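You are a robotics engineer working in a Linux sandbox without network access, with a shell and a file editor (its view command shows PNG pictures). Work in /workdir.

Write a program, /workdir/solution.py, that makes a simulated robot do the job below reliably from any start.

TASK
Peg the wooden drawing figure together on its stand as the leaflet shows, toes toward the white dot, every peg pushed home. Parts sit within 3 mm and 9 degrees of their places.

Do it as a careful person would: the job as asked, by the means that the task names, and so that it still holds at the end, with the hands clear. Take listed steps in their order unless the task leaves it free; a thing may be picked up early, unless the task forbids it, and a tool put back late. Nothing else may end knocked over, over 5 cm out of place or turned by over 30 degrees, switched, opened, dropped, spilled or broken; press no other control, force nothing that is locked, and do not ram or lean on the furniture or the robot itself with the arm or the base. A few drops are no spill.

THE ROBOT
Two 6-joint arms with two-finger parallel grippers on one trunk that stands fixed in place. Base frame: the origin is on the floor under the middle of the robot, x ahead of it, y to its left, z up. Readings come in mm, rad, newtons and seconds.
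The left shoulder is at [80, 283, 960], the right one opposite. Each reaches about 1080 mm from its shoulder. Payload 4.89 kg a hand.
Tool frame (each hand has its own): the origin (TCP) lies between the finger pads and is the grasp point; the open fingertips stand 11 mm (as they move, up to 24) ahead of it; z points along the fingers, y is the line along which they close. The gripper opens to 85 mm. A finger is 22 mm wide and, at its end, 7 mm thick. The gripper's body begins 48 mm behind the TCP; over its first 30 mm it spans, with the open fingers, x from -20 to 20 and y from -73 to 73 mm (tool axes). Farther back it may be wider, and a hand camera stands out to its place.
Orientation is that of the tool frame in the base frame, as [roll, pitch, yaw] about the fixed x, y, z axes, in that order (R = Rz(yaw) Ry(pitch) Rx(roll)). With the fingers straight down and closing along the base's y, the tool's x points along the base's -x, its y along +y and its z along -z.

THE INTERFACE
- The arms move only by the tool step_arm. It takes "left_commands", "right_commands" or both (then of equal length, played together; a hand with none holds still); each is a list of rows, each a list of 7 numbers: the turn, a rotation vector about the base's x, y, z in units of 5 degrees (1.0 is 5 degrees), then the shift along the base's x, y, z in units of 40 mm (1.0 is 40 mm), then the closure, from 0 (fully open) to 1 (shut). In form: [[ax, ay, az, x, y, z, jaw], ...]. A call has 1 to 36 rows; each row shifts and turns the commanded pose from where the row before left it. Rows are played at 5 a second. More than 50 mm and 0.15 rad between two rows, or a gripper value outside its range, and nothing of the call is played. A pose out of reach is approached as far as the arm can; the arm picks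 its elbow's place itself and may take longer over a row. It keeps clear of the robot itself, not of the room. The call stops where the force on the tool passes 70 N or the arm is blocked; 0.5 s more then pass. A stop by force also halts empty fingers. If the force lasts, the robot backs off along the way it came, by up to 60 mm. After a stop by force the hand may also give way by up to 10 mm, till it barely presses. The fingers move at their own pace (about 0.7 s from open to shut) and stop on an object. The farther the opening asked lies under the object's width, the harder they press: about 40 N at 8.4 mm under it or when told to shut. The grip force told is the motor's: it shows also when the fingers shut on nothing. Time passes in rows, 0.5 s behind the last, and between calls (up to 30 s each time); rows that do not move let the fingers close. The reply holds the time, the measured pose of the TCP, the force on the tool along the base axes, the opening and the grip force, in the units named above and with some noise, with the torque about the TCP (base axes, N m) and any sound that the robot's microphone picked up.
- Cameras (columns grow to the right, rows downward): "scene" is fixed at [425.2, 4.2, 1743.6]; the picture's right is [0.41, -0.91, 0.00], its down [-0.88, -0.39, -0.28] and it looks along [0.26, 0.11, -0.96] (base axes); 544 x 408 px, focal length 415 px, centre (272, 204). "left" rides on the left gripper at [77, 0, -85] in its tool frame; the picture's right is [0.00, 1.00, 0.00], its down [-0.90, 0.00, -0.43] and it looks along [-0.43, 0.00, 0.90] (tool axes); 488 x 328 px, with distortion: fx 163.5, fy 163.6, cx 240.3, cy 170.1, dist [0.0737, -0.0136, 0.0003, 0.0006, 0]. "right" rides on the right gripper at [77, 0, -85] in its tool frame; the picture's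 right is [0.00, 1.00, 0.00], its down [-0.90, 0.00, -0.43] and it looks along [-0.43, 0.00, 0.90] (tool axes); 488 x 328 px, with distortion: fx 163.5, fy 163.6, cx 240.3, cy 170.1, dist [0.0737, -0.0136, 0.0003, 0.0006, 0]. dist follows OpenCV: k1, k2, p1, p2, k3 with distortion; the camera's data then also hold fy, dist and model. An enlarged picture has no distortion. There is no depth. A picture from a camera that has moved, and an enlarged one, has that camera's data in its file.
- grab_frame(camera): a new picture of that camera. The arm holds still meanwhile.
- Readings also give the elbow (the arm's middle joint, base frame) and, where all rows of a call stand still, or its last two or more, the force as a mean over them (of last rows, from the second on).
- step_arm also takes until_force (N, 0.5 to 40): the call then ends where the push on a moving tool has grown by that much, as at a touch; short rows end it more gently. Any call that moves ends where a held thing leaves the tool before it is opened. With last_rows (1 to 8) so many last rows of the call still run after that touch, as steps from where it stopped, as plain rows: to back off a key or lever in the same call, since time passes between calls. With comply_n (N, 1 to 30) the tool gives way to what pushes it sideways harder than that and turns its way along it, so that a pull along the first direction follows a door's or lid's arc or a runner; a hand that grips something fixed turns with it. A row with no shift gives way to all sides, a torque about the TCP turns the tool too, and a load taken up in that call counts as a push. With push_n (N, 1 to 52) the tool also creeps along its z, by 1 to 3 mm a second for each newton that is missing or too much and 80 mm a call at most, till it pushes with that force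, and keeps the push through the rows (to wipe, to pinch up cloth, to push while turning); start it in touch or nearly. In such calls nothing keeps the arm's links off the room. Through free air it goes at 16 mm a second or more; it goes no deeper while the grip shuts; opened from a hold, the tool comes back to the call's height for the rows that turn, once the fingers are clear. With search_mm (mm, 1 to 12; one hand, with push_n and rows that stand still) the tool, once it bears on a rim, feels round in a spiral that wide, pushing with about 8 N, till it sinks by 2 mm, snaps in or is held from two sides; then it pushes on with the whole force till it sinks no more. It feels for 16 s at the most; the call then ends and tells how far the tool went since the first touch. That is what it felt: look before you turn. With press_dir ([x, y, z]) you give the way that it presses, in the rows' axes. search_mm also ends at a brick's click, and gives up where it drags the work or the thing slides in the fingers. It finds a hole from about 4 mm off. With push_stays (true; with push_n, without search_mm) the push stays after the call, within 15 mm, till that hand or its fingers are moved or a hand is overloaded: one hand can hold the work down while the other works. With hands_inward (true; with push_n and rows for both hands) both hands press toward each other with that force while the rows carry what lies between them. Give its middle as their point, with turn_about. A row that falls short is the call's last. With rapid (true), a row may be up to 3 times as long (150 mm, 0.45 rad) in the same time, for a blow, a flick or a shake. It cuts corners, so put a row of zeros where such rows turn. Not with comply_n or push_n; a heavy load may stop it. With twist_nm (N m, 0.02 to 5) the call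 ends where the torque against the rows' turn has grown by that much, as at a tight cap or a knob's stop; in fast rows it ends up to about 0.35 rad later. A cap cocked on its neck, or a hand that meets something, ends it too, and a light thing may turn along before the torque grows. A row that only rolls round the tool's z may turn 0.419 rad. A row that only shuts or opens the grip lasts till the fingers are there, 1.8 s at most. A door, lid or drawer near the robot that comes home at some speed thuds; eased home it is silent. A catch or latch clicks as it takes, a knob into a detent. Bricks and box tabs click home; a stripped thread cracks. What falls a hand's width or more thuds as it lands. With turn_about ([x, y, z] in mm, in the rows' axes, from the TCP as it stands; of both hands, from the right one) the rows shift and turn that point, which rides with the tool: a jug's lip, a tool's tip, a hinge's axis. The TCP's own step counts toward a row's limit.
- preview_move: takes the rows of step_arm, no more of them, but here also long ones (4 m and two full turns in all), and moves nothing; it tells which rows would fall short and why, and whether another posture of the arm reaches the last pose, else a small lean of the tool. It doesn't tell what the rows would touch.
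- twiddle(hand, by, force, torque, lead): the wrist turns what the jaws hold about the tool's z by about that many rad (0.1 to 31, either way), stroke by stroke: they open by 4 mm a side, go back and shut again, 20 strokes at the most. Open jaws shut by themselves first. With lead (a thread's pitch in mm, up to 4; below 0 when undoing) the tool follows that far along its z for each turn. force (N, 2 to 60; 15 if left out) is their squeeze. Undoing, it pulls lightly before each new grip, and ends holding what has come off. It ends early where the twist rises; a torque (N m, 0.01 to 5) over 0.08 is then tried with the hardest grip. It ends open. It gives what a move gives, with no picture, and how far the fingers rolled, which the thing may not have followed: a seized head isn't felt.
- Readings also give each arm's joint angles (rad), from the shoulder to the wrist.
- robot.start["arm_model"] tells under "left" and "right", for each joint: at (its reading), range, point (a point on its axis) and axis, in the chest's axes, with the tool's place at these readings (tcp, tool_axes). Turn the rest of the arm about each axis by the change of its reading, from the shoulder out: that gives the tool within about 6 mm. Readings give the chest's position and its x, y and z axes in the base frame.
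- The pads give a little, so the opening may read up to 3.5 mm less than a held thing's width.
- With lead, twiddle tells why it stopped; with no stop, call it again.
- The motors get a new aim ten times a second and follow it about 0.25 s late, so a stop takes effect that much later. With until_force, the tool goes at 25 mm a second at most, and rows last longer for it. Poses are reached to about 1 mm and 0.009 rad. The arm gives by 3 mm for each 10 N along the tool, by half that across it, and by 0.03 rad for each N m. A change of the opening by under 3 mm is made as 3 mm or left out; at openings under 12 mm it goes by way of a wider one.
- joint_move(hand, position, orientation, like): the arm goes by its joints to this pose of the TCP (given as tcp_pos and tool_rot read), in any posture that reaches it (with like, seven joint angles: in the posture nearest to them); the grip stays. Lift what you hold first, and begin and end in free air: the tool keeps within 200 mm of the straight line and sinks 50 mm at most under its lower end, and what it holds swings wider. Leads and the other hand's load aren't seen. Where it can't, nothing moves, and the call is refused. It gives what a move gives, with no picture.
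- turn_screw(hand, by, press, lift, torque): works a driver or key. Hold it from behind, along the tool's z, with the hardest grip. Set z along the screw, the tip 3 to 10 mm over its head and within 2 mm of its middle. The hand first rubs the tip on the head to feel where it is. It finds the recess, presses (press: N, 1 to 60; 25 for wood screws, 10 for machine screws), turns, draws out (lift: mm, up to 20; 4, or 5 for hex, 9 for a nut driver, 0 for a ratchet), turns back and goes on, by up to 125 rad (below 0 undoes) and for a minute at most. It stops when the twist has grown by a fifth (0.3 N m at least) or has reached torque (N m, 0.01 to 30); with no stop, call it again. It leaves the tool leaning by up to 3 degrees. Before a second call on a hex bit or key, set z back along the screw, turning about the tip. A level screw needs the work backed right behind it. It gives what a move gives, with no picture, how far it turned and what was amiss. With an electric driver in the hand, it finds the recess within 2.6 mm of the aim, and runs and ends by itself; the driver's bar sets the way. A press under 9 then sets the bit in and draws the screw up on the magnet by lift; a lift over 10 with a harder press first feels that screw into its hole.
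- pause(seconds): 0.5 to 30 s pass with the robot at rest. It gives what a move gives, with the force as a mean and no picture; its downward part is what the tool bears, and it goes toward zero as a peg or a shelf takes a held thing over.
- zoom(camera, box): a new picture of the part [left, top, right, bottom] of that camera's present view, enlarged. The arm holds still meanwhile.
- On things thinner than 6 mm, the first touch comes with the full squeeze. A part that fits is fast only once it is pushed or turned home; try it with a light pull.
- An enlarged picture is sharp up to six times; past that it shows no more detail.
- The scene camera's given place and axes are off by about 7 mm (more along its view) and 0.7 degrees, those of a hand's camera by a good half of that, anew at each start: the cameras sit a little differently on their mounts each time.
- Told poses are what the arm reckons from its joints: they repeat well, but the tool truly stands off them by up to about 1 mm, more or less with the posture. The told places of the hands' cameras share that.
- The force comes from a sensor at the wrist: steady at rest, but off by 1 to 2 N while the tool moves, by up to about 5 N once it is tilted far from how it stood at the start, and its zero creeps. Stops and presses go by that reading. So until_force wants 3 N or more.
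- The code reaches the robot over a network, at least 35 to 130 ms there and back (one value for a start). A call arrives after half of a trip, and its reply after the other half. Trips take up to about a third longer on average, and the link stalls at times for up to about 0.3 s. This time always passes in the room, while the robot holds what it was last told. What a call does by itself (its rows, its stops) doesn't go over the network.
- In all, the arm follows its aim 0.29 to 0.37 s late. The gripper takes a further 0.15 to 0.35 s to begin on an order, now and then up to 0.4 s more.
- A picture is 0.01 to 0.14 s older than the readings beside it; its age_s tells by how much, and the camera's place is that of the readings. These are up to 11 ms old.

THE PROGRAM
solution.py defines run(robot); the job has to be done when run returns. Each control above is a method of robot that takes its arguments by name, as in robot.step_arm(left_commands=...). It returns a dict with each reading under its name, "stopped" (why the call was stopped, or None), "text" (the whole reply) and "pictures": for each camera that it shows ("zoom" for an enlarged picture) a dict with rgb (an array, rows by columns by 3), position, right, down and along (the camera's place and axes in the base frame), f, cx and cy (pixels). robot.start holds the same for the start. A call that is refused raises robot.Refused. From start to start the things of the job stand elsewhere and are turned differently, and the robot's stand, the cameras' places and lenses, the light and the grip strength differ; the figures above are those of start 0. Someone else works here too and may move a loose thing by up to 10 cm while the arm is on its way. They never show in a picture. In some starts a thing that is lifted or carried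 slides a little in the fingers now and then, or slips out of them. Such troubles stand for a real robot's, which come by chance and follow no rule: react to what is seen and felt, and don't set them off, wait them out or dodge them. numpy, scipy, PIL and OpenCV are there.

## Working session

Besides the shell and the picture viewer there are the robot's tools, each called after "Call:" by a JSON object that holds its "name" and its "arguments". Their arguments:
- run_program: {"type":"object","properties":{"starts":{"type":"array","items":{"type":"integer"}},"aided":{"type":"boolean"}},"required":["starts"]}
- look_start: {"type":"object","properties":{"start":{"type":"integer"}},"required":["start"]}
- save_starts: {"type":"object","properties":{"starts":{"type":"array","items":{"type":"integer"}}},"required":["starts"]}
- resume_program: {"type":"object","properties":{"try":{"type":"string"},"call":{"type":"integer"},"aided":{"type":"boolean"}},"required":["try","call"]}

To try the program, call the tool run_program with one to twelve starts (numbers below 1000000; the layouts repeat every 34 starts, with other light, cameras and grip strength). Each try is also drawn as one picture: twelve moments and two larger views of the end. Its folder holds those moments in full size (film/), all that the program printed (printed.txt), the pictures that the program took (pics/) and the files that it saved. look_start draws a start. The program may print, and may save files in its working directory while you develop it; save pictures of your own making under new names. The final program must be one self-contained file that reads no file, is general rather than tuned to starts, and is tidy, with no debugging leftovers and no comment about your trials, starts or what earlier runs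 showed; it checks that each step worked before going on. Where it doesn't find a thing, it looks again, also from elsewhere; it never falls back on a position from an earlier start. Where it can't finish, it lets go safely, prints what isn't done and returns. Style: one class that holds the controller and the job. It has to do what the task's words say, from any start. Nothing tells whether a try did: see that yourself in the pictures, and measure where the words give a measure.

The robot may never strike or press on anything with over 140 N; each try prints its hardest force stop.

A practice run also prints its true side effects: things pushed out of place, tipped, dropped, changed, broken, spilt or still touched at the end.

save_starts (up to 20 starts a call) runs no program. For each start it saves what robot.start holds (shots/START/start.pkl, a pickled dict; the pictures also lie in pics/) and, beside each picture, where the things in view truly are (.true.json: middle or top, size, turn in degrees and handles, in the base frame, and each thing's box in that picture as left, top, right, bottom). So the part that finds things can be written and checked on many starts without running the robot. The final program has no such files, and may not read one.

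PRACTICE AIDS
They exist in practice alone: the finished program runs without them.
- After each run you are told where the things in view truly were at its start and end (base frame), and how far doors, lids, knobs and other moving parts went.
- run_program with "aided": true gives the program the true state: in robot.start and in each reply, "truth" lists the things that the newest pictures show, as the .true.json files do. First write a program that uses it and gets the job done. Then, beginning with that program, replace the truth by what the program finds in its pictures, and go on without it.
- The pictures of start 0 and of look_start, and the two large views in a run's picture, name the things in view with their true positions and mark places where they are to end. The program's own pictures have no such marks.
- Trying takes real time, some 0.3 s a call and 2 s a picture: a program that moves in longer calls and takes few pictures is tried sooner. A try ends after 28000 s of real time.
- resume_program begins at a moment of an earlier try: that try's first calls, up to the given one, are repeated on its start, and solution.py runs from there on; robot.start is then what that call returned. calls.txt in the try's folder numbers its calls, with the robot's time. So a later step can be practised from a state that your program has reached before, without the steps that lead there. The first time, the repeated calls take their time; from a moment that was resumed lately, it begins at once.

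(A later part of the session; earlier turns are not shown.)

```bash
cd /workdir; cat dev/p4_survey.py dev/p6_plan.py
```

```text
# ---------------------------------------------------------------- finding loose parts

TABLE_GUESS = 730.0                             # only to aim the first pictures; it is measured then
REGION = np.array([[560.0, -560.0], [1040.0, 620.0]])   # the part of the table that the arms can work on
AROUND_BOARD = np.array([[-205, -500], [215, 430]])     # where parts are looked for, from the board's middle
FIELD = np.array([1.32, 0.9])                   # tangents of half a hand camera's field of view
# Azimuth and elevation of the camera from the stand, its distance, and the roll of the wrist.
CALIBRATION_VIEWS = [(180, 75, 240, 0), (150, 75, 370, -70), (100, 50, 250, -130), (200, 45, 250, -150),
                     (150, 45, 240, -50), (110, 50, 250, 30), (180, 70, 240, 90), (215, 50, 250, 60)]
# Where the camera goes for a survey: x, y from the stand, and height over the table.
STATIONS = np.array([(540, 0, 270), (540, 240, 270), (560, 460, 270), (700, 330, 300), (880, 440, 270),
                     (880, 160, 270), (720, 0, 300), (880, -160, 270), (880, -480, 270), (700, -340, 300),
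                     (560, -490, 270), (540, -240, 270)], float)
CELL = 2.0                                      # size of the cells in which space is carved
SPREAD = grid(*[(-2.5, 0, 2.5)] * 3)
FAINT = 0.4                                     # the least fill at which a part is looked for
LEAFLET = np.arange(0, 290, 8)[:, None] * [0.55, 0, 1]      # up the leaflet's easel, from its foot
Setback = RuntimeError


def layer(view, image):
    """A picture of half the size with what is free to see, as a weight, in one more channel."""
    image = np.dstack([image * view.free[..., None], view.free]).astype(np.float32)
    small = (255 * cv2.pyrDown(image)).astype(np.uint8)
    return SimpleNamespace(T=view.T, f=view.f / 2, centre=view.centre / 2, image=small)


def mean_plan(layers, region, height):
    """The mean of the layers on a level plane, where enough of them show it."""
    size = ((region[1] - region[0]) / CELL).astype(int)
    total = sum(plan_of(one, one.image, region[0], size, height, CELL).astype(np.float32) for one in layers) / 255
    return total[..., :-1] / np.maximum(total[..., -1:], 2.5)


def opened(mask, width):
    return cv2.morphologyEx(mask.astype(np.uint8), cv2.MORPH_OPEN, np.ones((int(width / CELL) | 1,) * 2)) > 0


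def find_board(views, region, table):
    """The pose of the felt board's top, found by the racks on it, and these racks."""
    height = table + BOARD_HEIGHT
    plan = mean_plan([layer(view, looks_like(view.image, MAHOGANY)[..., None]) for view in views],
                     region, height + RACK_HEIGHT)[..., 0]
    plan = cv2.blur(plan, (5, 5)) - 0.4
    tops = (RACK_PLACES[:, None] + grid(np.linspace(-18, 18, 5), np.linspace(-103, 103, 24), [0])).reshape(-1, 3)
    best = (0, None)
    for turn in spin(rad(np.arange(-20, 21))[:, None] * Z):
        kernel = np.zeros((401, 401), np.float32)
        kernel[tuple((apply(turn, tops)[:, :2] / CELL + 200.5).astype(int).T)] = 1 / len(tops)
        score = cv2.filter2D(plan, -1, kernel, borderType=cv2.BORDER_CONSTANT)
        if score.max() > best[0]:
            place = region[0] + CELL * np.array(np.unravel_index(score.argmax(), score.shape))
            best = (score.max(), shift(np.append(place, height)) @ turn)
    if best[0] < 0.2:
        raise Setback("the board was not found")
    racks = [thing("rack", best[1] @ shift(place)) for place in RACK_PLACES]
    fit([(racks, leeway([0.01, 0.01, 2], [4, 4, 0.1]), -RACK_PLACES[0])], views, (4, 2, 1))
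    return racks[0].T @ shift(-RACK_PLACES[0]), racks


def on_board(board, points, margin=0.0):
    return (np.abs((points - board[:3, 3]) @ board[:3, :2]) < BOARD + margin).all(-1)


def ground(board, stand, points, margin=0.0):
    """The height of the table, the board, the rack or the stand that lies under each point."""
    local = (points - board[:3, 3]) @ board[:3, :2]
    on_rack = (np.abs(local[..., None, :] - RACK_PLACES[:, :2]) < KIT["rack"].corners[:, :2].max(0) + margin).all(-1)
    on_stand = norm(points[..., :2] - stand.T[:2, 3]) < stand.shape.corners[:, 0].max() + margin
    return board[2, 3] + np.select([on_stand, on_rack.any(-1), on_board(board, points, margin)],
                                   [STAND_HEIGHT, RACK_HEIGHT, 0], -BOARD_HEIGHT)


def find_clutter(views, board):
    """Points on what else stands round the board (the leaflet behind it, heaps beside it), and what they cover."""
    table = board[2, 3] - BOARD_HEIGHT
    region = board[:2, 3] + np.array([[-BOARD[0], -BOARD[1] - 150], [BOARD[0] + 170, BOARD[1] + 200]])
    layers = []
    for view in views:
        redness, yellowness = tints(view.image)
        layers.append(layer(view, np.dstack([((yellowness < 0.17) | (yellowness > 0.55)) & (redness > -0.12)])))
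    spots = grid(*[low + CELL * np.arange(int((high - low) / CELL)) for low, high in region.T], [table])
    odd = mean_plan(layers, region, table)[..., 0] > 0.5
    odd = opened(odd & ~on_board(board, spots, 4).reshape(odd.shape), 30)
    spots[:, 2] += np.minimum(10 + CELL * ndimage.distance_transform_edt(odd).ravel(), 80)
    spots = spots[odd.ravel()]
    behind = (spots - board[:3, 3]) @ board[:3, :2]
    behind = (behind[:, 0] > BOARD[0]) & (np.abs(behind[:, 1]) < BOARD[1] - 30)
    foot = spots[behind][np.unique(spots[behind, 1] // 6, return_index=True)[1]] * [1, 1, 0] + [-3, 0, table]
    heaps = thinned(spots[~behind], 7)
    return np.r_[(foot[:, None] + LEAFLET).reshape(-1, 3), heaps, (heaps + heaps * [1, 1, 0] + table * Z) / 2], thinned(spots, 9)


def foreground(view, board):
    """How much each pixel looks like a part's light wood, brown wood or red felt, as a layer.

    The bare table has the colour of the light wood; it is told by being a wide area with no edge in it.
    """
    maps = np.dstack([looks_like(view.image, paint) for paint in (LIGHT, BROWN, RED)])
    scale = view.f / 1.1 / (view.T[2, 3] - board[2, 3])
    logs = cv2.GaussianBlur(np.log(view.image + np.float32(10)), (0, 0), 0.6 + 0.5 * scale)
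    steep = np.hypot(*[cv2.Sobel(logs, -1, k, 1 - k) for k in (0, 1)]).max(2) / 8 * scale
    inland = cv2.distanceTransform(((steep < 0.035) & (maps.max(2) > 0.1)).astype(np.uint8), cv2.DIST_L2, 3)
    rim = project(view, apply(board, grid(*[np.linspace(3 - half, half - 3, 30) for half in BOARD], [0])))
    cv2.fillConvexPoly(inland, cv2.convexHull(rim.clip(-2e4, 2e4).astype(np.int32)), 0)
    _, labels, sizes, _ = cv2.connectedComponentsWithStats((inland > 2.5 * scale).astype(np.uint8))
    wide = (sizes[:, 4] > 2500 * scale ** 2)[labels] & (labels > 0)
    maps *= (cv2.distanceTransform((~wide).astype(np.uint8), cv2.DIST_L2, 3) > 4.5 * scale)[..., None]
    return layer(view, maps)


def carve(views, region, board):
    """For each cell over the region and each paint of the parts, how sure it is to be filled: 0 to 255."""
    layers = [foreground(view, board) for view in views]
    slices = []
    for height in board[2, 3] - BOARD_HEIGHT + np.arange(0, 96, CELL):
        paints = mean_plan(layers, region, height)
        filled = paints.sum(-1, keepdims=True)
        slices.append((255 * ramp(filled, 0.5, 0.85) * ramp(paints, 0.1, 0.4)).astype(np.uint8))
    return SimpleNamespace(cells=np.stack(slices, 2), origin=np.append(region[0], board[2, 3] - BOARD_HEIGHT))


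def cell_index(space, points):
    return tuple(np.moveaxis(((points - space.origin) / CELL + 0.5).astype(int).clip(
        0, np.array(space.cells.shape[:3]) - 1), -1, 0))


def probes(shape):
    """Points in the shape and round it, the paints that they ask for, and the weights of finding these."""
    inner, outer = slice(None, None, len(shape.core) // 90 | 1), shape.halo[::len(shape.halo) // 50 | 1]
    count = len(shape.core[inner])
    return (np.r_[shape.core[inner], outer], np.r_[shape.paints[inner], [np.bincount(shape.paints).argmax()] * len(outer)],
            np.r_[np.full(count, 1 / count), np.full(len(outer), -0.6 / len(outer))].astype(np.float32) / 255)


def fill(space, shape, poses):
    """How well the shape fills the carved space at each pose, with nothing round it: up to 1."""
    points, paints, weights = probes(shape)
    return space.cells[cell_index(space, apply(poses, points)) + (paints,)] @ weights


def proposals(space, kinds, board, stand, region):
    """Parts at rest that would fit into the carved space."""
    columns = np.argwhere(space.cells.max((2, 3)) > 128)
    spots = np.c_[space.origin[:2] + CELL * columns, np.zeros(len(columns))]
    spots = spots[((spots[:, :2] > region[0]) & (spots[:, :2] < region[1])).all(1)]
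    spots[:, 2] = ground(board, stand, spots)
    raised = spots[:, 2] > board[2, 3] + 1
    strides, found = np.array(space.cells.strides[:3]), []
    for shape, kind in ((KIT[kind], kind) for kind in kinds):
        points, paints, weights = probes(shape)
        leaning = [point(spin(lean * unit(cross(up, Z))), up) for up in shape.rests for lean in (-0.25, 0.25)
                   if abs(up[2]) < 0.3 and shape.radius > 24]
        for way, up in enumerate(shape.rests + leaning):
            lying = swing(up, Z) @ shift(-shape.centre)
            lying = shift(-apply(lying, shape.corners)[:, 2].min() * Z) @ lying
            places = np.r_[spots, spots[raised] - (PEG if up[2] > 0.99 else RACK_HEIGHT) * Z]
            places = places[space.cells[cell_index(space, places + point(lying, shape.centre))].max(-1) > 128]
            count = 1 if shape.fold == 0 and abs(up[2]) > 0.99 else int(np.clip(shape.radius, 18, 40))
            full = np.pi if shape.fold == 2 and abs(up[2]) > 0.99 else 2 * np.pi
            turns = spin(np.linspace(0, full, count, endpoint=False)[:, None] * Z) @ lying
            starts = np.stack(cell_index(space, places), 1) @ strides
            offsets = np.round(apply(turns, points) / CELL).astype(int) @ strides + paints
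            fills = np.stack([space.cells.take(starts[:, None] + row, mode="clip") @ weights for row in offsets], 1)
            tree = cKDTree(places)
            for _ in range(80):
                if fills.max(initial=0) < FAINT:
                    break
                place, turn = np.unravel_index(fills.argmax(), fills.shape)
                found.append(thing(kind, shift(places[place]) @ turns[turn]))
                found[-1].way = (kind, way)
                alike = (turn + np.arange(-(count // 10), count // 10 + 1)) % count
                fills[np.ix_(tree.query_ball_point(places[place], 10), alike)] = 0
    return found


def settle(space, part, random):
    """Shakes the part's pose into the carved space."""
    for size in (1, 1, 0.7, 0.5, 0.3):
        twists = random.normal(0, size, (80, 6)) * np.repeat([3 / part.shape.radius, 1.5], 3)
        fills = fill(space, part.shape, nudged(part.T, twists, middle(part)))
        part.T = nudged(part.T, twists[np.argsort(fills)[-10:]].mean(0), middle(part))


def nearest_views(views, p, count):
    showing = [view for view in views if sample(view.free, project(view, p[None])[None])[0, 0] > 0.5]
    return sorted(showing, key=lambda view: norm(view.T[:3, 3] - p) ** 2 / (view.T[2, 3] - p[2]) / view.f)[:count]


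def best_rival(rivals, views, others):
    """Of several guesses at one place, the one that the views bear out best, fitted to them; or None."""
    for keep, count, reaches in ((6, 4, (3, 2)), (1, 7, (2, 1.5, 1))):
        for part in rivals:
            fit([loosely(part, 15, 5)], views[:count], reaches, others)
            met, length = evidence(part, views[:count], others, 0.6).sum(0)
            part.match, part.score = met / (length + 5), met - 1.2 * (length - met)
        rivals = sorted((part for part in rivals if part.match > 0.3), key=lambda part: -part.score)[:keep]
    return rivals[0] if rivals and rivals[0].match > 0.5 else None


def find_parts(views, region, wanted, known, board, clutter, random):
    """The wanted kinds of part (a list with repeats) that the views show in the region.

    known: the things whose places are known, the stand first.
    """
    space, found = carve(views, region + [[-40], [40]], board), []

    def explain(body):
        space.cells[cell_index(space, (apply(body.T, body.shape.core)[:, None] + SPREAD).reshape(-1, 3))] = 0

    def worth(part):
        return (fill(space, part.shape, part.T) - FAINT + 0.05) * part.shape.volume ** 0.25

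    def missing():
        sure = [part.kind for part in found if part.match > 0.6]
        return [kind for kind in sorted(set(wanted)) if sure.count(kind) < wanted.count(kind)]

    for body in known:
        if body.kind != "rack":
            explain(body)
    space.cells[cell_index(space, (clutter[:, None] + 2 * grid(*[range(-6, 7)] * 2, [0])).reshape(-1, 3))[:2]] = 0
    for _ in range(3):
        options, before, misses = proposals(space, missing(), board, known[0], region), len(found), 0
        centres, worths = np.reshape([middle(part) for part in options], (-1, 3)), np.array([*map(worth, options)])
        while misses < 14:
            needed = worths * np.isin([part.kind for part in options], missing())
            if not (needed > 0).any():
                break
            centre = centres[needed.argmax()]
            near = np.flatnonzero((norm(centres - centre) < 12) & (worths > 0.35 * needed.max()))
            rivals = [options[k] for k in near[np.argsort(-worths[near])]]
            ranks = [sum(one.way == part.way for one in rivals[:k]) for k, part in enumerate(rivals)]
            rivals = [rivals[k] for k in np.argsort(ranks, kind="stable")[:36]]
            worths[near] = 0
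            for part in rivals[:3]:
                rivals.append(thing(part.kind, part.T))
                settle(space, rivals[-1], random)
            part = best_rival(rivals, nearest_views(views, centre, 7), known + found)
            if part is None:
                misses += 1
                continue
            found.append(part)
            explain(part)
            for k in np.flatnonzero((norm(centres - centre) < 80) & (worths > 0)):
                worths[k] = worth(options[k])
        if len(found) == before:
            break
    return [part for kind in sorted(set(wanted)) for part in sorted(
        (part for part in found if part.kind == kind), key=lambda part: -part.match)[:wanted.count(kind)]]



    # ------------------------------------------------------------ choosing grips

    def site(self, part, pose, way_out=Z, without=(), extra=()):
        """A place to take the part from or to bring it to; it comes and goes along way_out."""
        if part.shape.fold == 0 and abs(pose[2, 2]) < 0.98:
            pose = pose @ spin(np.arctan2(pose[2, 1], pose[2, 0]) * Z)
        return SimpleNamespace(poses=pose @ part.shape.turns, way_out=way_out,
                               room=self.room(without=[part, *without], extra=extra))

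    def reach_costs(self, hand, holds, site):
        """For each hold: what it costs to have the part so at the site (inf: it can't be done), and in which turn."""
        tools = (site.poses[None] @ holds.tool[:, None]).reshape(-1, 4, 4)
        widths = np.repeat(np.ceil(holds.width / 2) * 2 - 1, len(site.poses))
        stages = [(0, 0, PLAY), (0, 0, 0), (BACK_OFF, 0, PLAY), (0, LIFT, 0), (12, 0, PLAY), (28, 0, PLAY), (0, 10, 0)]
        least, slack, first = np.full(len(tools), 10.0), np.full(len(tools), 1.0), inverse(hand, tools)[0]
        for back, lift, play in stages:
            rows = np.flatnonzero(least > TIGHT)
            q, left = inverse(hand, shift(lift * site.way_out) @ tools[rows] @ shift(-back * Z))
            slack[rows] = np.minimum(slack[rows], left)
            least[rows] *= (left > 0.03) & (np.abs(q - first[rows]).max(1) < 0.7)
            for width in np.unique(widths[rows]):
                some = (least[rows] > TIGHT) & (widths[rows] == width)
                if some.any():
                    least[rows[some]] = np.minimum(least[rows[some]], self.clearance(
                        hand, q[some], min(width + play, OPEN), site.room, enough=10.0))
        costs = np.where(least > TIGHT, 3 / np.maximum(least, TIGHT) + ramp(slack, 0.3, 0), np.inf).reshape(-1, len(site.poses))
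        return costs.min(1), site.poses[costs.argmin(1)]

    def best_grip(self, part, source, target, holds=None):
        """The cheapest grip in which one hand can take the part at the source, if any, and leave it at the target."""
        best = SimpleNamespace(part=part, cost=np.inf)
        for first, hand in itertools.product(range(0, len(HOLDS[part.kind]), 60), SIDE):
            some = (holds[hand] if holds else HOLDS[part.kind])[first:first + 60]
            some = some[some.cost + 0.9 < best.cost]
            picks, sources = self.reach_costs(hand, some, source) if source else (0 * some.cost, some.tool)
            rows = np.flatnonzero(some.cost + picks + 0.4 < best.cost)
            places, targets = self.reach_costs(hand, some[rows], target)
            totals = some.cost[rows] + picks[rows] + places
            if totals.min(initial=np.inf) < best.cost:
                k = totals.argmin()
                best = SimpleNamespace(part=part, cost=totals[k], hand=hand, hold=some[rows[k]], site=target,
                                       source=sources[rows[k]], target=targets[k])
        return best

    def usable_holds(self, part, site, most=90):
        """For each hand, a choice of the holds in which it can have the part at the site."""
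        usable = {}
        for hand in SIDE:
            holds = HOLDS[part.kind].copy()
            holds.cost += np.concatenate([self.reach_costs(hand, holds[k:k + 200], site)[0] for k in range(0, len(holds), 200)])
            order = np.argsort(holds.cost + self.random.uniform(0, 1.5, len(holds)))[:most]
            usable[hand] = holds[order[np.isfinite(holds.cost[order])]]
        return usable

    def resting_places(self, part):
        """Poses in which the part could be laid down clear of everything, without end; handy ones come oftener."""
        spots = apply(self.board, grid(np.arange(-140, 111, 10), np.arange(-350, 351, 10), [0]))
        points = np.concatenate([apply(body.T, body.shape.skin) for body in self.bodies() if body is not part])
        space = cKDTree(points[:, :2]).query(spots[:, :2])[0] - 0.6 * part.shape.radius
        odds = np.clip(space, 0, 40) ** 2 * np.exp(-norm(spots - [700, self.board[1, 3], self.table]) / 150) + 1e-9
        tree, rests = cKDTree(points), [up for up in part.shape.rests if up[2] > -0.9]
        while True:
            up = rests[self.random.integers(len(rests))]
            pose = spin(self.random.uniform(0, 2 * np.pi) * Z) @ swing(up, Z) @ shift(-part.shape.centre)
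            spot = spots[self.random.choice(len(spots), p=odds / odds.sum())]
            pose = shift(spot - apply(pose, part.shape.corners)[:, 2].min() * Z) @ pose
            yield pose, tree.query(apply(pose, part.shape.skin))[0].min()

    def plan_rest(self, part, source, holds, target=None):
        """A grip that lays the part down somewhere else, if possible so that it can go on from there to the target."""
        onward = self.usable_holds(part, target) if target else None
        options = []
        for tried, (pose, space) in enumerate(self.resting_places(part)):
            if tried > 150 or sum(cost < 20 for cost, _, _ in options) > 5:
                break
            if space > 10:
                rest = self.site(part, pose)
                grip = self.best_grip(part, source, rest, holds)
                if np.isfinite(grip.cost):
                    later = self.best_grip(part, rest, target, onward).cost if target else 0
                    wobbly = 0.12 * part.shape.radius * (pose[2, 2] > 0.99 and part.kind != "foot")
                    options.append((grip.cost + min(later, 40) + wobbly + 30 / space, tried, grip))
        return min(options)[2] if options else None

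    def plan_detour(self, part, target):
        """A grip that gets the part, or one that is in its way, into a better place."""
        source = self.site(part, part.T)
        holds = self.usable_holds(part, source)
        grip = self.plan_rest(part, source, holds, target) if any(map(len, holds.values())) else None
        neighbours = sorted((other for other in self.loose if other is not part), key=lambda other: norm(middle(other) - middle(part)))
        for count, other in enumerate(neighbours[:3], 1):
            if grip is None and any(map(len, self.usable_holds(part, self.site(part, part.T, without=neighbours[:count])).values())):
                source = self.site(other, other.T)
                grip = self.plan_rest(other, source, self.usable_holds(other, source))
        return grip

    def open_sockets(self, kind, parent):
        """Where on the figure parts of a kind are still missing: (the parts that take the pegs, the pose)."""
        parents = [body for body in self.figure if body.kind == parent]
        if kind == "pelvis":
            tops = sorted((point(body.T, body.shape.sockets[0][:3, 3]) for body in parents), key=lambda top: top @ self.stand.T[:3, 0])
            x = unit(tops[1] - tops[0])
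            y = unit(cross(self.stand.T[:3, 2], x))
            sockets = [(parents, frame(np.stack([x, y, cross(x, y)], 1), np.mean(tops, 0)))]
        else:
            numbers = (1, 2) if kind == "upper arm" else (0, 1) if kind == "foot" else (0,)
            sockets = [([body], body.T @ body.shape.sockets[k]) for body in parents for k in numbers]
        return [(bodies, T) for bodies, T in sockets
                if all(norm(body.T[:3, 3] - T[:3, 3]) > 10 for body in self.figure if body.kind == kind)]

    def choose(self, kind, parent):
        """The part of this kind to take next, its socket and the grip, such that its twin gets in, too."""
        parts, sockets = [part for part in self.loose if part.kind == kind], self.open_sockets(kind, parent)
        sources, options = [self.site(part, part.T) for part in parts], []
        for (i, part), (j, (parents, socket)) in itertools.product(enumerate(parts), enumerate(sockets)):
            target = self.site(part, socket, socket[:3, 2])
            grip = self.best_grip(part, sources[i], target)
            grip.parents, grip.socket, grip.site, later = parents, socket, target, 0
            if len(parts) == len(sockets) == 2 and np.isfinite(grip.cost):
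                twin, other = parts[1 - i], sockets[1 - j][1]
                later = self.best_grip(twin, sources[1 - i], self.site(twin, other, other[:3, 2], extra=[thing(kind, socket)])).cost
            options.append((min(grip.cost, 60) + min(later, 20), len(options), grip))
        return min(options)[2]
```

```bash
cd /workdir; cat dev/p5_robot.py
```

```text
# ---------------------------------------------------------------- the controller and the job

PLAY = 5.0                      # by how much the fingers open wider than a part, at the least
BACK_OFF = 50.0                 # how far from a part the open hand begins and ends its straight way
LIFT = 20.0                     # how far over its place a held part begins and ends its straight way
UNSURVEYED = 110.0              # how high the arms stay over the table till it is surveyed
PATIENCE = 16                   # how many steps in a row may add nothing to the figure
TIGHT = 1.0                     # the least gap that the fingers leave to other things


class Builder:
    """Finds the parts with the hands' cameras and pegs them together in the leaflet's order."""

    def __init__(self, robot):
        self.robot = robot
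        self.readings = {}
        self.note(robot.start)
        self.lens = {hand: robot.start["pictures"][hand] for hand in SIDE}
        self.told_mount = {hand: inv(self.tool(hand)) @ camera_pose(self.lens[hand]) for hand in SIDE}
        self.mount_error = {hand: np.eye(4) for hand in SIDE}
        self.gains = {hand: np.ones(3) for hand in SIDE}
        self.closure = {hand: 0.0 for hand in SIDE}
        self.held = {hand: None for hand in SIDE}       # (part, its pose in the tool's axes)
        self.random = np.random.default_rng(0)
        self.table = TABLE_GUESS
        self.board = None                               # the pose of the felt board's top
        self.clutter = None                             # spots on the table that other things cover
        self.racks = []
        self.furniture = grid([REGION[1, 0] - 20], np.arange(-600, 700, 20), self.table + np.arange(0, 330, 20))
        self.stand = None
        self.figure = []                                # the stand and all that is pegged on it
        self.loose = []
        self.last_seen = []                             # where parts were when they went missing
        self.doubted = ORIGIN                           # where a part was last hard to make out
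        self.figure_in_doubt = False
        self.grip = None                                # how the last part was taken

    # ------------------------------------------------------------ state

    def note(self, reply):
        self.readings.update({key: value for key, value in reply.items() if key != "pictures"})
        return reply

    def tool(self, hand):
        return frame(Rotation.from_euler("xyz", self.readings[hand + "_tool_rot"]).as_matrix(),
                     self.readings[hand + "_tcp_pos"])

    def joints(self, hand):
        return inverse(hand, self.tool(hand))[0]

    def gap(self, hand):
        return float(np.clip(self.readings[hand + "_finger_gap"], 0, OPEN))

    def mount(self, hand):
        return self.told_mount[hand] @ self.mount_error[hand]

    def load(self, hand):
        if self.held[hand] is None:
            return None
        part, seat = self.held[hand]
        return apply(seat, thinned(part.shape.skin, 7))

    def balls(self, hand):
        return arm_balls(hand, self.joints(hand), self.gap(hand), self.load(hand))

    def bodies(self):
        return self.figure + self.loose + self.racks

    # ------------------------------------------------------------ keeping clear

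    def room(self, hand=None, without=(), extra=()):
        """What there is to keep clear of; with the other arm, if the hand is named."""
        bodies = [body for body in self.bodies() if not among(body, without)] + list(extra)
        points = np.concatenate([self.furniture] + [apply(body.T, body.shape.skin) for body in bodies])
        centres, radii = self.balls(OTHER[hand]) if hand else (np.zeros((0, 3)), np.zeros(0))
        return SimpleNamespace(cloud=make_cloud(points), centres=centres, radii=radii)

    def clearance(self, hand, q, gap, room, load=None, enough=30.0):
        """The least distance, up to enough, between the arm at joint angles (n, 6) and the room."""
        if len(q) > 300:
            return np.concatenate([self.clearance(hand, q[k:k + 300], gap, room, load, enough)
                                   for k in range(0, len(q), 300)])
        centres, radii = arm_balls(hand, q, gap, load)
        heights = centres[..., 2] - radii - self.table
        if self.board is None:
            heights -= UNSURVEYED
        else:
            low = heights < enough + BOARD_HEIGHT + RACK_HEIGHT
            heights[low] -= ground(self.board, self.stand, centres[low], 1.5) - self.table
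        least = cloud_gaps(room.cloud, centres, radii, np.minimum(heights.min(1), enough))
        least = np.minimum(least, ball_gaps(centres, radii, room.centres, room.radii) - 6)
        wrist = (radii > 20) & (radii < 46)
        forearm = radii == 52
        own = norm(centres[:, wrist, None] - centres[:, None, forearm]) - radii[wrist, None] - 52
        return np.minimum(least, 4 * own.min((1, 2)))

    def route(self, hand, goal, room):
        """Joint angles to pass through on a free way to the joint angles goal, or None."""
        start, gap, load = self.joints(hand), self.gap(hand), self.load(hand)
        ends = np.stack([start, goal])
        at_ends = self.clearance(hand, ends, gap, room, load)
        tips = forward(hand, ends)[0][:, :3, 3]

        def free_part(a, b):
            """How far from a toward b the way is free, and whether that is all of it."""
            steps = int(np.abs(b - a) @ [900, 900, 600, 350, 280, 120] / 14) + 2
            q = np.linspace(a, b, steps)[1:]
            away = norm(forward(hand, q)[0][:, None, :3, 3] - tips)
            needed = np.minimum((at_ends - 1.5 + 0.12 * away).min(1), 24)
            blocked = self.clearance(hand, q, gap, room, load) < needed
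            return (q[blocked.argmax() - 2] if blocked.argmax() > 1 else None, False) if blocked.any() else (b, True)

        if free_part(start, goal)[1]:
            return [goal]
        trees = [[[start]], [[goal]]]
        for attempt in range(240):
            growing, waiting = trees[attempt % 2], trees[1 - attempt % 2]
            base = forward(hand, growing[self.random.integers(len(growing))][-1])[0]
            away = unit(Z - base[:3, 2] - 0.3 * X + self.random.normal(0, 0.1 + attempt / 80, 3))
            target, slack = inverse(hand, shift(away * self.random.uniform(50, 160)) @ base)
            if slack < 0 or attempt % 10 > 7:
                share = self.random.uniform(0, 1, 6)
                target = np.clip(0.5 * (start * share + goal * (1 - share) + PARKED)
                                 + self.random.normal(0, 0.4, 6), JOINT_LOW, JOINT_HIGH)
            branch = min(growing, key=lambda way: norm(way[-1] - target))
            reached, _ = free_part(branch[-1], target)
            if reached is None:
                continue
            growing.append(branch + [reached])
            for branch in sorted(waiting, key=lambda way: norm(way[-1] - reached))[:2]:
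                if free_part(reached, branch[-1])[1]:
                    way = (growing[-1] + branch[::-1])[::-1 if attempt % 2 else 1]
                    short = [0]
                    while short[-1] < len(way) - 1:
                        short.append(next((k for k in range(len(way) - 1, short[-1] + 1, -1)
                                           if free_part(way[short[-1]], way[k])[1]), short[-1] + 1))
                    return [way[k] for k in short[1:]]
        return None

    # ------------------------------------------------------------ moving

    def play(self, hand, poses, **options):
        """Takes the tool through the poses, one row each; tells why it stopped early, or None."""
        poses = np.concatenate([self.tool(hand)[None], poses])
        rows = np.c_[turn_between(poses[:-1], poses[1:]) / rad(5), np.diff(poses[:, :3, 3], axis=0) / 40,
                     np.full(len(poses) - 1, self.closure[hand])]
        for first in range(0, len(rows), 36):
            reply = self.note(self.robot.step_arm(**{hand + "_commands": rows[first:first + 36].tolist()}, **options))
            if reply["stopped"]:
                return reply["stopped"]
        return None

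    def line(self, hand, goal, step=20.0, **options):
        """Moves the tool straight to goal, by step mm a row at most."""
        start = self.tool(hand)
        twist = np.r_[turn_between(start, goal), goal[:3, 3] - start[:3, 3]]
        count = int(max(norm(twist[:3]) / 0.1, norm(twist[3:]) / step)) + 1
        return self.play(hand, nudged(start, np.linspace(0, 1, count + 1)[1:, None] * twist, start[:3, 3]), **options)

    def travel(self, hand, goal):
        """Moves the arm round all that is known to the joint angles goal, parking the other if need be."""
        if np.abs(goal - self.joints(hand)).max() < 0.02:
            return
        crowded = ball_gaps(*arm_balls(hand, goal[None], self.gap(hand), self.load(hand)), *self.balls(OTHER[hand]))[0] < 18
        way = None if crowded else self.route(hand, goal, self.room(hand))
        if way is None and self.held[OTHER[hand]] is None and norm(self.joints(OTHER[hand]) - PARKED) > 0.1:
            self.travel(OTHER[hand], PARKED)
            way = self.route(hand, goal, self.room(hand))
        if way is None:
            raise Setback(f"no free way for the {hand} arm")
        for stop in way:
            start = self.joints(hand)
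            fine = forward(hand, np.linspace(start, stop, 41))[0]
            pace = max(norm(turn_between(fine[:-1], fine[1:])).max() / 0.14,
                       norm(np.diff(fine[:, :3, 3], axis=0)).max() / 46, np.abs(stop - start).max() / 40 / 0.17)
            stopped = self.play(hand, forward(hand, np.linspace(start, stop, int(40 * pace) + 2)[1:])[0])
            if stopped:
                raise Setback(f"the {hand} arm was stopped on its way: {stopped}")
            if norm(self.tool(hand)[:3, 3] - fine[-1, :3, 3]) > 5:
                raise Setback(f"the {hand} arm fell short of its goal")

    def arrive(self, hand, goal, step=12.0):
        """Moves the tool straight to goal, and corrects what it then is off."""
        for _ in range(3):
            stopped = self.line(hand, goal, step)
            if stopped:
                raise Setback(f"the {hand} arm was stopped: {stopped}")
            if norm(self.tool(hand)[:3, 3] - goal[:3, 3]) < 0.4:
                break

    def set_fingers(self, hand, opening):
        self.closure[hand] = float(np.clip(1 - opening / OPEN, 0, 1))
        self.play(hand, self.tool(hand)[None])

    def rest(self, seconds=0.5):
        self.note(self.robot.pause(seconds=seconds))

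    # ------------------------------------------------------------ looking

    def photo(self, hand, points, zoom=6.0, most=1):
        """One picture of the points, put together from up to most enlarged ones."""
        lens = self.lens[hand]
        size = np.array(lens["rgb"].shape[1::-1], float)
        local = apply(inv(self.tool(hand) @ self.mount(hand)), points)
        rays = np.clip(local[:, :2] / np.maximum(local[:, 2:], 1), -FIELD, FIELD)
        low, high = rays.min(0), rays.max(0)
        while True:
            window = size / lens["f"] / zoom
            counts = np.ceil((high - low) / window / 0.95).clip(1).astype(int)
            if counts.prod() <= most or zoom <= 1:
                break
            zoom = max(zoom / 1.04, 1)
        tiles = []
        for index in grid(*map(np.arange, counts)):
            centre = (low + high) / 2 + (index - (counts - 1) / 2) * window * 0.95
            corners = centre + window * grid((-0.5, 0.5), (-0.5, 0.5))
            squares = (corners ** 2).sum(1, keepdims=True).clip(0, 3)
            corners = corners * (1 + lens["dist"][0] * squares + lens["dist"][1] * squares ** 2)
            corners = corners * lens["f"] + [lens["cx"], lens["cy"]]
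            box = np.r_[corners.min(0).clip(0, size - 20), corners.max(0).clip(20, size)]
            tiles.append(self.robot.zoom(camera=hand, box=box.tolist())["pictures"]["zoom"])
        view = stitch(tiles, self.gains[hand])
        view.hand, view.tool = hand, view.T @ inv(self.told_mount[hand])
        view.T = view.T @ self.mount_error[hand]
        for arm in SIDE:
            blank_out(view, *arm_balls(arm, self.joints(arm), self.gap(arm)))
        return view

    def vantages(self, hand, eyes, costs, targets, aside=(0,), gap=OPEN, weights=None):
        """Reachable tool poses with the camera at one of the eyes and the targets in view, the best first."""
        ways = grid((-8, 8, 22), aside, np.arange(0, 360, 30))
        looks = unit(np.c_[-np.tan(rad(ways[:, 0])), np.tan(rad(ways[:, 1])), np.ones(len(ways))])
        leans = np.stack([spin(rad(roll) * Z) @ swing(look, Z) for look, roll in zip(looks, ways[:, 2])])
        sights = np.stack([swing(Z, unit(unit(targets - eye).mean(0))) for eye in eyes])
        tools = (shift(eyes) @ sights)[:, None] @ leans @ shift(-self.mount(hand)[:3, 3])
        seen = self.in_view(hand, tools[:1].reshape(-1, 4, 4) if len(targets) < 20 else tools.reshape(-1, 4, 4), targets, gap)
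        costs = (costs[:, None] + 4 * (1 - np.average(seen, 1, weights).reshape(-1, len(ways)))).ravel()
        q, slack = inverse(hand, tools.reshape(-1, 4, 4))
        costs = costs + 0.12 * np.abs(q - self.joints(hand)).max(1) + 0.3 * ramp(slack, 0.3, 0)
        order = np.argsort(costs)
        return q[order[slack[order] > 0.02]], costs[order[slack[order] > 0.02]]

    def in_view(self, hand, tools, targets, gap):
        """Which targets the hand's camera sees past its own gripper, for each tool pose."""
        mount, balls = self.mount(hand), gripper_balls(gap)
        balls = balls[(balls[:, 3] > 3) & (balls[:, 2] > -100)]
        local = apply(inv(tools), targets).reshape(-1, 3)
        rays = apply(inv(mount), local)
        seen = (np.abs(rays[:, :2]) < 0.97 * FIELD * rays[:, 2:]).all(1)
        seen[seen] = sight_clearance(mount[:3, 3], local[seen], balls[balls[:, 0] < 40, :3], balls[balls[:, 0] < 40, 3]) > 1
        return seen.reshape(len(tools), -1)

    def go_to_first(self, hand, choices, margin=18.0):
        """Travels to the first of the joint angles that is clear of everything; False if there is none."""
        room, failures = self.room(hand), 0
        for first in range(0, min(len(choices), 1500), 50):
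            batch = choices[first:first + 50]
            for q in batch[self.clearance(hand, batch, self.gap(hand), room, self.load(hand)) > margin][:2]:
                try:
                    self.travel(hand, q)
                    self.rest()
                    return True
                except Setback:
                    failures += 1
                    if failures > 2:
                        return False
        return False

    # ------------------------------------------------------------ finding the stand, calibrating

    def locate_stand(self):
        """Looks for the stand from above the table's near edge, from ever other places."""
        targets = grid(np.linspace(*REGION[:, 0], 5), np.linspace(-300, 300, 7), [self.table])
        for hand, x, y in itertools.chain(*[[("left", x, y), ("right", x, -y)]
                                            for x, y in ((560, 90), (700, 250), (640, 0))]):
            eye = np.array([[x, y, self.table + 370.0]])
            if self.go_to_first(hand, self.vantages(hand, eye, np.zeros(1), targets + y * Y)[0]):
                view = self.photo(hand, targets + y * Y, 1.8, 2)
                stand = find_stand(view, REGION, self.table + BOARD_HEIGHT + STAND_HEIGHT)
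                if stand is not None:
                    return stand
            self.travel(hand, PARKED)
        raise Setback("the stand was not found")

    def calibrate(self):
        """Finds the stand and, from many views of it, how each camera truly sits on its hand."""
        guess = self.locate_stand().T[:3, 3]
        around = np.stack([guess[:2] - 100, guess[:2] + 100])
        targets = guess + 78 * CIRCLE[::4]
        views, stands = [], []
        for hand in sorted(SIDE, key=lambda one: -norm(self.joints(one) - PARKED)):
            for azimuth, elevation, distance, roll in CALIBRATION_VIEWS:
                s = SIDE[hand]
                spread = grid((-15, 0, 15), (-8, 0, 8))
                eyes = guess + distance * bearing(rad(s * azimuth + spread[:, 0]), rad(elevation + spread[:, 1]))
                q, costs = self.vantages(hand, eyes, norm(spread) / 100, targets)
                if self.go_to_first(hand, q[np.argsort(costs + 0.6 * np.abs(q[:, 5] - rad(roll)))]):
                    view = self.photo(hand, targets)
                    stand = find_stand(view, around, guess[2])
                    if stand is not None:
                        views.append(view)
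                        stands.append(stand)
            self.travel(hand, PARKED)
        by_hand = {hand: [view for view in views if view.hand == hand] for hand in SIDE}
        if min(map(len, by_hand.values())) < 4:
            raise Setback("too few clear views of the stand")
        system = np.concatenate([np.c_[np.eye(3), -view.T[:3, :3] * (view.hand == "left"),
                                       -view.T[:3, :3] * (view.hand == "right")] for view in views])
        rough = np.linalg.lstsq(system, np.concatenate([stand.T[:3, 3] for stand in stands]), rcond=None)[0]
        for view in views:
            view.T = view.T @ shift(rough[3:6] if view.hand == "left" else rough[6:])
        toes = np.median([stand.T[:2, 1] for stand in stands], 0)
        self.stand = thing("stand", shift(rough[:3]) @ spin(np.arctan2(-toes[0], toes[1]) * Z))
        fit([loosely(self.stand, [0.01, 0.01, 5], 5)], views, (4, 3, 2, 1.5, 1, 1),
            mounts=[(by_hand[hand], leeway(0.5, 5)) for hand in SIDE])
        if match(self.stand, views, within=1.0) < 0.55:
            raise Setback("the views of the stand do not agree")
        felt = self.stand.T[:3, 3] - STAND_HEIGHT * Z + 72 * CIRCLE
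        for hand, seen in by_hand.items():
            self.mount_error[hand] = inv(seen[0].tool @ self.told_mount[hand]) @ seen[0].T
            colours = np.concatenate([sample(view.image, project(view, felt)[None])[0] for view in seen]) + 1
            grey = np.median(colours / colours.mean(1, keepdims=True), 0)
            self.gains[hand] = np.clip(grey.max() / grey, 1, 1.6)
        self.figure = [self.stand]
        self.table = self.stand.T[2, 3] - STAND_HEIGHT - BOARD_HEIGHT
        return views

    # ------------------------------------------------------------ surveying

    def scan(self, stations, region):
        """Pictures of the region's part of the table, taken from about each of the stations."""
        spots = grid(*[np.linspace(low, high, int((high - low) / 60) + 2) for low, high in region.T], [self.table])
        views, times_seen = [], np.zeros(len(spots))
        for station in stations:
            hand = "left" if station[1] > 0 else "right"
            eyes = station + grid((0, -40, -90), (0, -30, 30), (0, 50))
            near = norm(spots - station) < 1.8 * (station[2] - self.table)
            if near.sum() < 2:
                continue
            self.travel(OTHER[hand], PARKED)
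            choices = self.vantages(hand, eyes, norm(eyes - station) / 100, spots[near], (0, -20, 20),
                                    weights=0.6 ** times_seen[near])[0]
            if self.go_to_first(hand, choices):
                near &= self.in_view(hand, self.tool(hand)[None], spots, self.gap(hand))[0]
                if near.any():
                    views.append(self.photo(hand, np.r_[spots[near], spots[near] + 50 * Z], 3.0, 9))
                    times_seen += near
        return views

    def survey(self, earlier):
        """Finds the board, what stands round it and the parts; makes the calibration finer on the way."""
        across = self.stand.T[1, 3]
        region = np.array([[REGION[0, 0], across - 520], [REGION[1, 0] - 20, across + 450]])
        views = self.scan(STATIONS + [0, across, self.table], region)
        _, self.racks = find_board(views, region, self.table)
        if match(self.stand, nearest_views(views, self.stand.T[:3, 3], 5), within=1.5) < 0.4:
            raise Setback("the stand has been moved")
        every = earlier + views
        groups = [(bodies, leeway([0.01, 0.01, 1], 3), ORIGIN) for bodies in (self.racks, self.figure)]
        fit(groups, every, (2, 1.5, 1, 1),
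            mounts=[([view for view in every if view.hand == hand], leeway(0.5, 3)) for hand in SIDE])
        for view in views:
            self.mount_error[view.hand] = inv(view.tool @ self.told_mount[view.hand]) @ view.T
        fit(groups, every, (1.5, 1, 0.7), mounts=[([view], leeway(0.06, 0.5)) for view in every])
        self.board = self.racks[0].T @ shift(-RACK_PLACES[0])
        self.table = self.board[2, 3] - BOARD_HEIGHT
        self.furniture, self.clutter = find_clutter(views, self.board)
        self.take_stock(views, self.board[:2, 3] + AROUND_BOARD)
        return views

    def missing(self):
        """The kinds of the parts, with repeats, that are neither in the figure nor found."""
        known = [body.kind for body in self.figure + self.loose + [load[0] for load in self.held.values() if load]]
        return [kind for kind, count, _ in STEPS for _ in range(count - known.count(kind))]

    def take_stock(self, views, region):
        """Forgets the loose parts that the views do not bear out, and finds the missing ones in the region."""
        for part in list(self.loose):
            close = nearest_views(views, middle(part), 7)
            if len(close) > 3:
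                fit([loosely(part, 3, 1)], close, (1.5, 1), self.bodies())
                if match(part, close, self.bodies(), 0.6) < 0.5:
                    self.forget(part)
        if self.missing():
            self.loose += find_parts(views, region, self.missing(), self.bodies(), self.board, self.clutter, self.random)

    def forget(self, part):
        self.loose = [other for other in self.loose if other is not part]

    def search(self, around=None):
        """Looks for the missing parts round a point, or all over the table; each time from other places."""
        region = self.board[:2, 3] + AROUND_BOARD
        if around is None:
            stations = STATIONS + [0, self.board[1, 3], self.table] + self.random.uniform(-35, 35, STATIONS.shape)
        else:
            around = np.clip(around[:2], *region)
            region = np.clip(around + [[-150], [150]], *(region + [[-20], [60]]))
            angles = self.random.uniform(0, 1) + np.arange(7) * 2 * np.pi / 7
            stations = np.append(around, self.table + 240) + 140 * bearing(angles)
        views = self.scan(sorted(stations, key=lambda station: station[1] > 0), region)
        fit([(self.racks, leeway(0.01, 0.05), ORIGIN)], views, (2, 1.5, 1), self.bodies(),
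            [([view], leeway(0.06, 0.5)) for view in views])
        self.take_stock(views, region)
```

```bash
cd /workdir; sed -n 1,260p dev/p7_job.py
```

```text
    # ------------------------------------------------------------ close looks

    def eye(self, hand):
        return (self.tool(hand) @ self.mount(hand))[:3, 3]

    def close_up(self, hand, bodies, around=None, within=45.0, margin=10.0, most=2):
        """A picture of the bodies, or of as much of them as lies so near to the point around."""
        points = np.concatenate([apply(body.T, thinned(body.shape.skin, 5)) for body in bodies])
        if around is not None:
            points = points[norm(points - around) < within]
        return self.photo(hand, (points[:, None] + margin * np.r_[np.eye(3), -np.eye(3)]).reshape(-1, 3), 6.0, most)

    def go_and_watch(self, hand, targets, axis, subjects, good=(), tried=(), distances=(150, 200, 270), steep=0.35):
        """Takes the camera to where it sees the targets from the side of the axis.

        The new view is to add most to the good views, and to be none of the tried ones over again.
        """
        centre = targets.mean(0)
        spots = grid(rad(np.arange(0, 360, 15)), rad([5, 17, 30, 43, 58]), distances)
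        ways = bearing(spots[:, 0], spots[:, 1])
        eyes = centre + spots[:, 2:] * ways
        knowledge = (np.eye(3) - ways[:, :, None] * ways[:, None]) * (distances[0] / spots[:, 2, None, None]) ** 2
        for way in (unit(view.T[:3, 3] - centre) for view in good):
            knowledge += np.eye(3) - np.outer(way, way)
        costs = np.sqrt(np.trace(inv(knowledge + 0.05 * np.eye(3)), axis1=1, axis2=2)) * (1.2 if good else 0.2)
        for view in tried:
            costs += 4 * ramp(angle_between(ways, view.T[:3, 3] - centre), rad(40), rad(20))
        costs += 2 * (ways @ axis - steep) ** 2 + 1.5 * ramp(eyes[:, 2] - self.table, 110, 60)
        other = OTHER[hand]
        costs += 2.5 * (sight_clearance(eyes, targets, *arm_balls(other, self.joints(other), self.gap(other))) < 0.5).mean(1)
        tree = self.room(without=subjects).cloud.coarse
        lines = centre + np.linspace(0.15, 1, 40)[:, None] * (eyes - centre)[:, None]
        costs += 1.5 * ramp(tree.query(lines, distance_upper_bound=10)[0].min(1), 10, 3)
        roomy = tree.query(eyes, distance_upper_bound=50)[0] > 40
        keep = np.argsort(costs + 9 * ~roomy + 2 * ramp(norm(eyes - [60, 420 * SIDE[hand], 960]), 950, 1100))[:150]
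        return self.go_to_first(hand, self.vantages(hand, eyes[keep], costs[keep], targets, (0, -22, 22), self.gap(hand))[0], 14)

    def carried_by(self, body):
        """The body and all of the figure that rests on it."""
        bodies = [body]
        for other in self.figure[1:]:
            if any(among(parent, bodies) for parent in other.parents):
                bodies.append(other)
        return bodies

    def play_in_figure(self, shifts=1.5):
        """For fit: how the stand may slide, and how each part may wobble on its peg."""
        groups = [(self.figure, leeway([0.1, 0.1, 0.3], [shifts, shifts, 0.6]), ORIGIN)]
        below_hips = ("foot", "shin", "thigh")
        for body in self.figure[1:]:
            bodies = [one for one in self.carried_by(body) if (one.kind in below_hips) == (body.kind in below_hips)]
            aside = 1.0 if body.kind == "pelvis" else 0.2
            turns = [0.7, 0.7, 0.01 if body.shape.fold == 0 else 2.5 if body.kind in ("chest", "hand") else 0.7]
            groups.append((bodies, leeway(turns, [aside, aside, 0.3], body.T[:3, :3]), ORIGIN))
        return groups

    def fit_scene(self, views, part, turns=3.0, shifts=1.5, reaches=(4, 3, 2, 1.5, 1, 0.7, 0.5)):
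        """Fits the figure and one more part to the views; the first view sets the frame."""
        fit(self.play_in_figure() + [loosely(part, turns, shifts)], views, reaches, self.bodies(),
            [([view], leeway(0.08, 0.7)) for view in views[1:]])

    def held_part(self, hand):
        """The part in the hand, at its present pose."""
        part, seat = self.held[hand]
        part.T = self.tool(hand) @ seat
        return part

    def note_seat(self, hand):
        part = self.held[hand][0]
        self.held[hand] = (part, inv(self.tool(hand)) @ part.T)

    def find_in_hand(self, grip, views):
        """Fits the held part to the views, also where it has slid or turned between the pads."""
        part, tool = self.held_part(grip.hand), self.tool(grip.hand)
        if self.gap(grip.hand) < 3:
            raise Setback(f"the {part.kind} slipped out of the {grip.hand} hand")
        group, before = ([part], leeway([3, 6, 3], [2, 0.5, 2], tool[:3, :3]), grip.hold.contact), part.T
        fit([group], views, (3, 2, 1.5, 1, 0.7), self.bodies())
        found = [(match(part, views, self.bodies(), 0.5), part.T)]
        if found[0][0] < 0.6:
            for turn, x, z in grid(rad(np.r_[-80:81:10]), (-6, 0, 6), (-5, 0, 5, 10)):
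                if abs(turn) + np.hypot(x, z) / 10 < 1.5:
                    twist = np.r_[turn * tool[:3, 1], tool[:3, :3] @ [x, 0, z]]
                    part.T = nudged(before, twist, point(before, grip.hold.contact))
                    fit([group], views, (3.5, 2.5, 1.5, 1), self.bodies())
                    found.append((match(part, views, self.bodies(), 0.5) - 0.12, part.T))
        sureness, part.T = max(found, key=lambda entry: entry[0])
        if sureness < 0.3:
            part.T = before
        self.note_seat(grip.hand)
        return sureness

    # ------------------------------------------------------------ taking and leaving

    def roomy_opening(self, grip, tool):
        """The opening that leaves the fingers most room at this pose of the tool, both inside and out."""
        room, q = self.room(without=[grip.part]), inverse(grip.hand, tool @ shift(-np.outer([0, 10, 25], Z)))[0]
        openings = np.minimum(grip.hold.width + np.array([16, 12, 9, 7, PLAY]), OPEN)
        outside = np.array([self.clearance(grip.hand, q, opening, room).min() for opening in openings])
        return openings[np.argmax(outside > np.minimum(outside.max() - 0.3, (openings - grip.hold.width) / 2))]

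    def take(self, grip):
        """Picks the part up, after a look whether it is still there."""
        hand, part, hold = grip.hand, grip.part, grip.hold
        part.T = grip.source
        opening = self.roomy_opening(grip, part.T @ hold.tool)
        self.travel(OTHER[hand], PARKED)
        if self.gap(hand) > opening + 3:
            self.set_fingers(hand, opening)
        self.travel(hand, inverse(hand, part.T @ hold.tool @ shift(-BACK_OFF * Z))[0])
        self.set_fingers(hand, opening)
        self.rest()
        view = self.close_up(hand, [part])
        fit([loosely(part, 2, 1)], [view], (2, 1.5, 1, 0.7), self.bodies())
        met, seen = evidence(part, [view], self.bodies(), 0.6)[0]
        self.log("look", part, view, met / (seen + 5), grip.source)
        if met < 0.45 * (seen - 10) and norm(middle(part) - self.doubted) > 3:
            self.doubted = middle(part)
            self.lose(part)
            raise Setback(f"the {part.kind} is not where it was")
        goal = part.T @ hold.tool
        back_off = goal @ shift(-BACK_OFF * Z)
        self.arrive(hand, back_off)
        blocked = self.line(hand, goal, 6, until_force=5)
        if not blocked:
            self.arrive(hand, goal)
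            self.set_fingers(hand, 0)
            self.rest()
        if blocked or not -4.5 < self.gap(hand) - hold.width < 2.5 or self.gap(hand) < 3:
            self.log("miss", blocked, self.gap(hand), hold.width)
            self.set_fingers(hand, max(opening, self.gap(hand) + PLAY))
            self.line(hand, back_off, 8)
            self.lose(part)
            raise Setback(f"the {hand} hand did not get hold of the {part.kind}")
        self.forget(part)
        self.held[hand], self.grip = (part, inv(self.tool(hand)) @ part.T), grip
        if self.line(hand, shift(LIFT * Z) @ self.tool(hand), 5):
            raise Setback(f"the {part.kind} could not be lifted")

    def lose(self, part):
        self.forget(part)
        self.last_seen.append(middle(part))

    def carry(self, grip):
        """Brings the held part to over its target; if it has slid on the way, the target is chosen anew."""
        hand, room = grip.hand, self.room()
        for _ in range(3):
            seat = self.held[hand][1]
            q, slack = inverse(hand, shift(np.outer([45, 32, LIFT], grip.site.way_out)) @ grip.target @ inv(seat))
            roomy = (slack > 0.05) & (self.clearance(hand, q, self.gap(hand), room, self.load(hand)) > 8)
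            self.travel(hand, q[roomy.argmax() if roomy.any() else -1])
            self.rest()
            view = self.close_up(hand, [self.held_part(hand)], margin=14)
            sureness = self.find_in_hand(grip, [view])
            self.log("held", grip.part, view, sureness, self.tool(hand) @ seat)
            if self.sits_as_planned(grip):
                return
            again = self.best_grip(grip.part, None, grip.site, self.present_hold(grip))
            if not np.isfinite(again.cost):
                break
            grip.hold, grip.target = again.hold, again.target
        raise Setback(f"the {grip.part.kind} has slid too far in the fingers")

    def sits_as_planned(self, grip):
        change = grip.hold.tool @ self.held[grip.hand][1]
        return norm(turn_between(np.eye(4), change)) < rad(7) and norm(point(change, grip.hold.contact) - grip.hold.contact) < 3

    def present_hold(self, grip):
        """The one way in which the part is held now, for each hand's list of holds."""
        holds, seat = HOLDS[grip.part.kind][:1].copy(), self.held[grip.hand][1]
        holds[0] = inv(seat), self.gap(grip.hand) + 0.5, point(inv(seat), point(inv(grip.hold.tool), grip.hold.contact)), 0
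        return {grip.hand: holds, OTHER[grip.hand]: holds[:0]}

    def let_go(self, grip):
        hand = grip.hand
        self.held_part(hand)
        self.set_fingers(hand, self.roomy_opening(grip, self.tool(hand)))
        self.held[hand] = None
        self.line(hand, self.tool(hand) @ shift(-BACK_OFF * Z), 6)
        self.rest()

    def lay_down(self, grip):
        """Puts the held part down at the grip's target, on the board."""
        self.carry(grip)
        hand, part = grip.hand, grip.part
        goal = grip.target @ inv(self.held[hand][1])
        self.arrive(hand, shift(6 * Z) @ goal, 8)
        self.line(hand, shift(-0.8 * Z) @ goal, 1.5, until_force=3)
        self.let_go(grip)
        self.loose.append(part)
        view = self.close_up(hand, [part])
        fit([loosely(part, 6, 3)], [view], (4, 3, 2, 1, 0.7), self.bodies())
        self.log("look", part, view, match(part, [view], self.bodies(), 0.6), grip.target)
        if match(part, [view], self.bodies(), 0.6) < 0.55:
            self.lose(part)

    # ------------------------------------------------------------ pegging

    def look_at_joint(self, grip, hands):
        centre = self.socket(grip)[:3, 3] + 8 * grip.site.way_out
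        return [self.close_up(hand, self.figure + [grip.part], centre, *((45, 8, 2) if hand == grip.hand else (85, 8, 4)))
                for hand in hands]

    def socket(self, grip):
        """Where the part belongs, by the present poses of the parts that take it."""
        ways = [parent.T @ offset for parent, offset in zip(grip.parents, grip.offsets)]
        if len(ways) == 1:
            return ways[0]
        tops = [point(parent.T, parent.shape.sockets[0][:3, 3]) for parent in grip.parents]
        x = unit(tops[1] - tops[0]) * np.sign((tops[1] - tops[0]) @ ways[0][:3, 0])
        y = unit(cross(Z, x))
        return frame(np.stack([x, y, cross(x, y)], 1), np.mean(tops, 0))

    def misfit(self, grip):
        """How the part stands off its socket: sideways at the peg's tip, outward, and turned."""
        off = inv(self.socket(grip)) @ grip.part.T
        turn = angle_between(off[:3, 2], Z) if grip.part.shape.fold == 0 else norm(turn_between(np.eye(4), off))
        return norm(point(off, -PEG * Z)[:2]), off[2, 3], turn

    def sight(self, grip):
        """Measures the held part against its socket, from as many sides as it takes."""
        hand, part, watcher = grip.hand, self.held_part(grip.hand), OTHER[grip.hand]
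        socket = self.socket(grip)
        targets = apply(socket, grid((-4, 4), (-4, 4), (-1, 5, 12)))
        views = useful = self.look_at_joint(grip, [hand])
        for _ in range(3):
            if not self.go_and_watch(watcher, targets, socket[:3, 2], grip.parents, useful, views[1:]):
                break
            views = views + self.look_at_joint(grip, [watcher])
            self.find_in_hand(grip, views)
            self.fit_scene(views, part)
            self.note_seat(hand)
            scene = self.bodies() + [part]
            proofs = [sum(evidence(body, views, scene, 0.5) for body in bodies) for bodies in ([part], grip.parents)]
            good = [(proof[:, 0] > 12) & (proof[:, 0] > 0.55 * proof[:, 1]) for proof in proofs]
            useful = list(itertools.compress(views, good[0] & good[1]))
            self.log("sight", grip, views, proofs)
            rays = unit(np.array([view.T[:3, 3] for view in views]) - socket[:3, 3])
            if all(norm(cross(rays[some][:, None], rays[some])).max(initial=0) > 0.5 for some in good):
                return
        if len(views) > 1 and not good[1].any():
            self.figure_in_doubt = True
        if not any(view.hand == watcher for view in useful):
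            raise Setback(f"the {part.kind} and its hole cannot be made out")

    def seated(self, grip):
        """The tool's pose at which the held part is in its socket."""
        return self.socket(grip) @ inv(self.held[grip.hand][1])

    def measure(self, grip, what):
        """Fits the held part and the figure anew, from where the cameras are."""
        self.rest()
        part = self.held_part(grip.hand)
        views = self.look_at_joint(grip, [grip.hand, OTHER[grip.hand]])
        self.fit_scene(views, part, 2, 1)
        self.note_seat(grip.hand)
        self.log("depth", grip, views, what)

    def push_home(self, grip):
```

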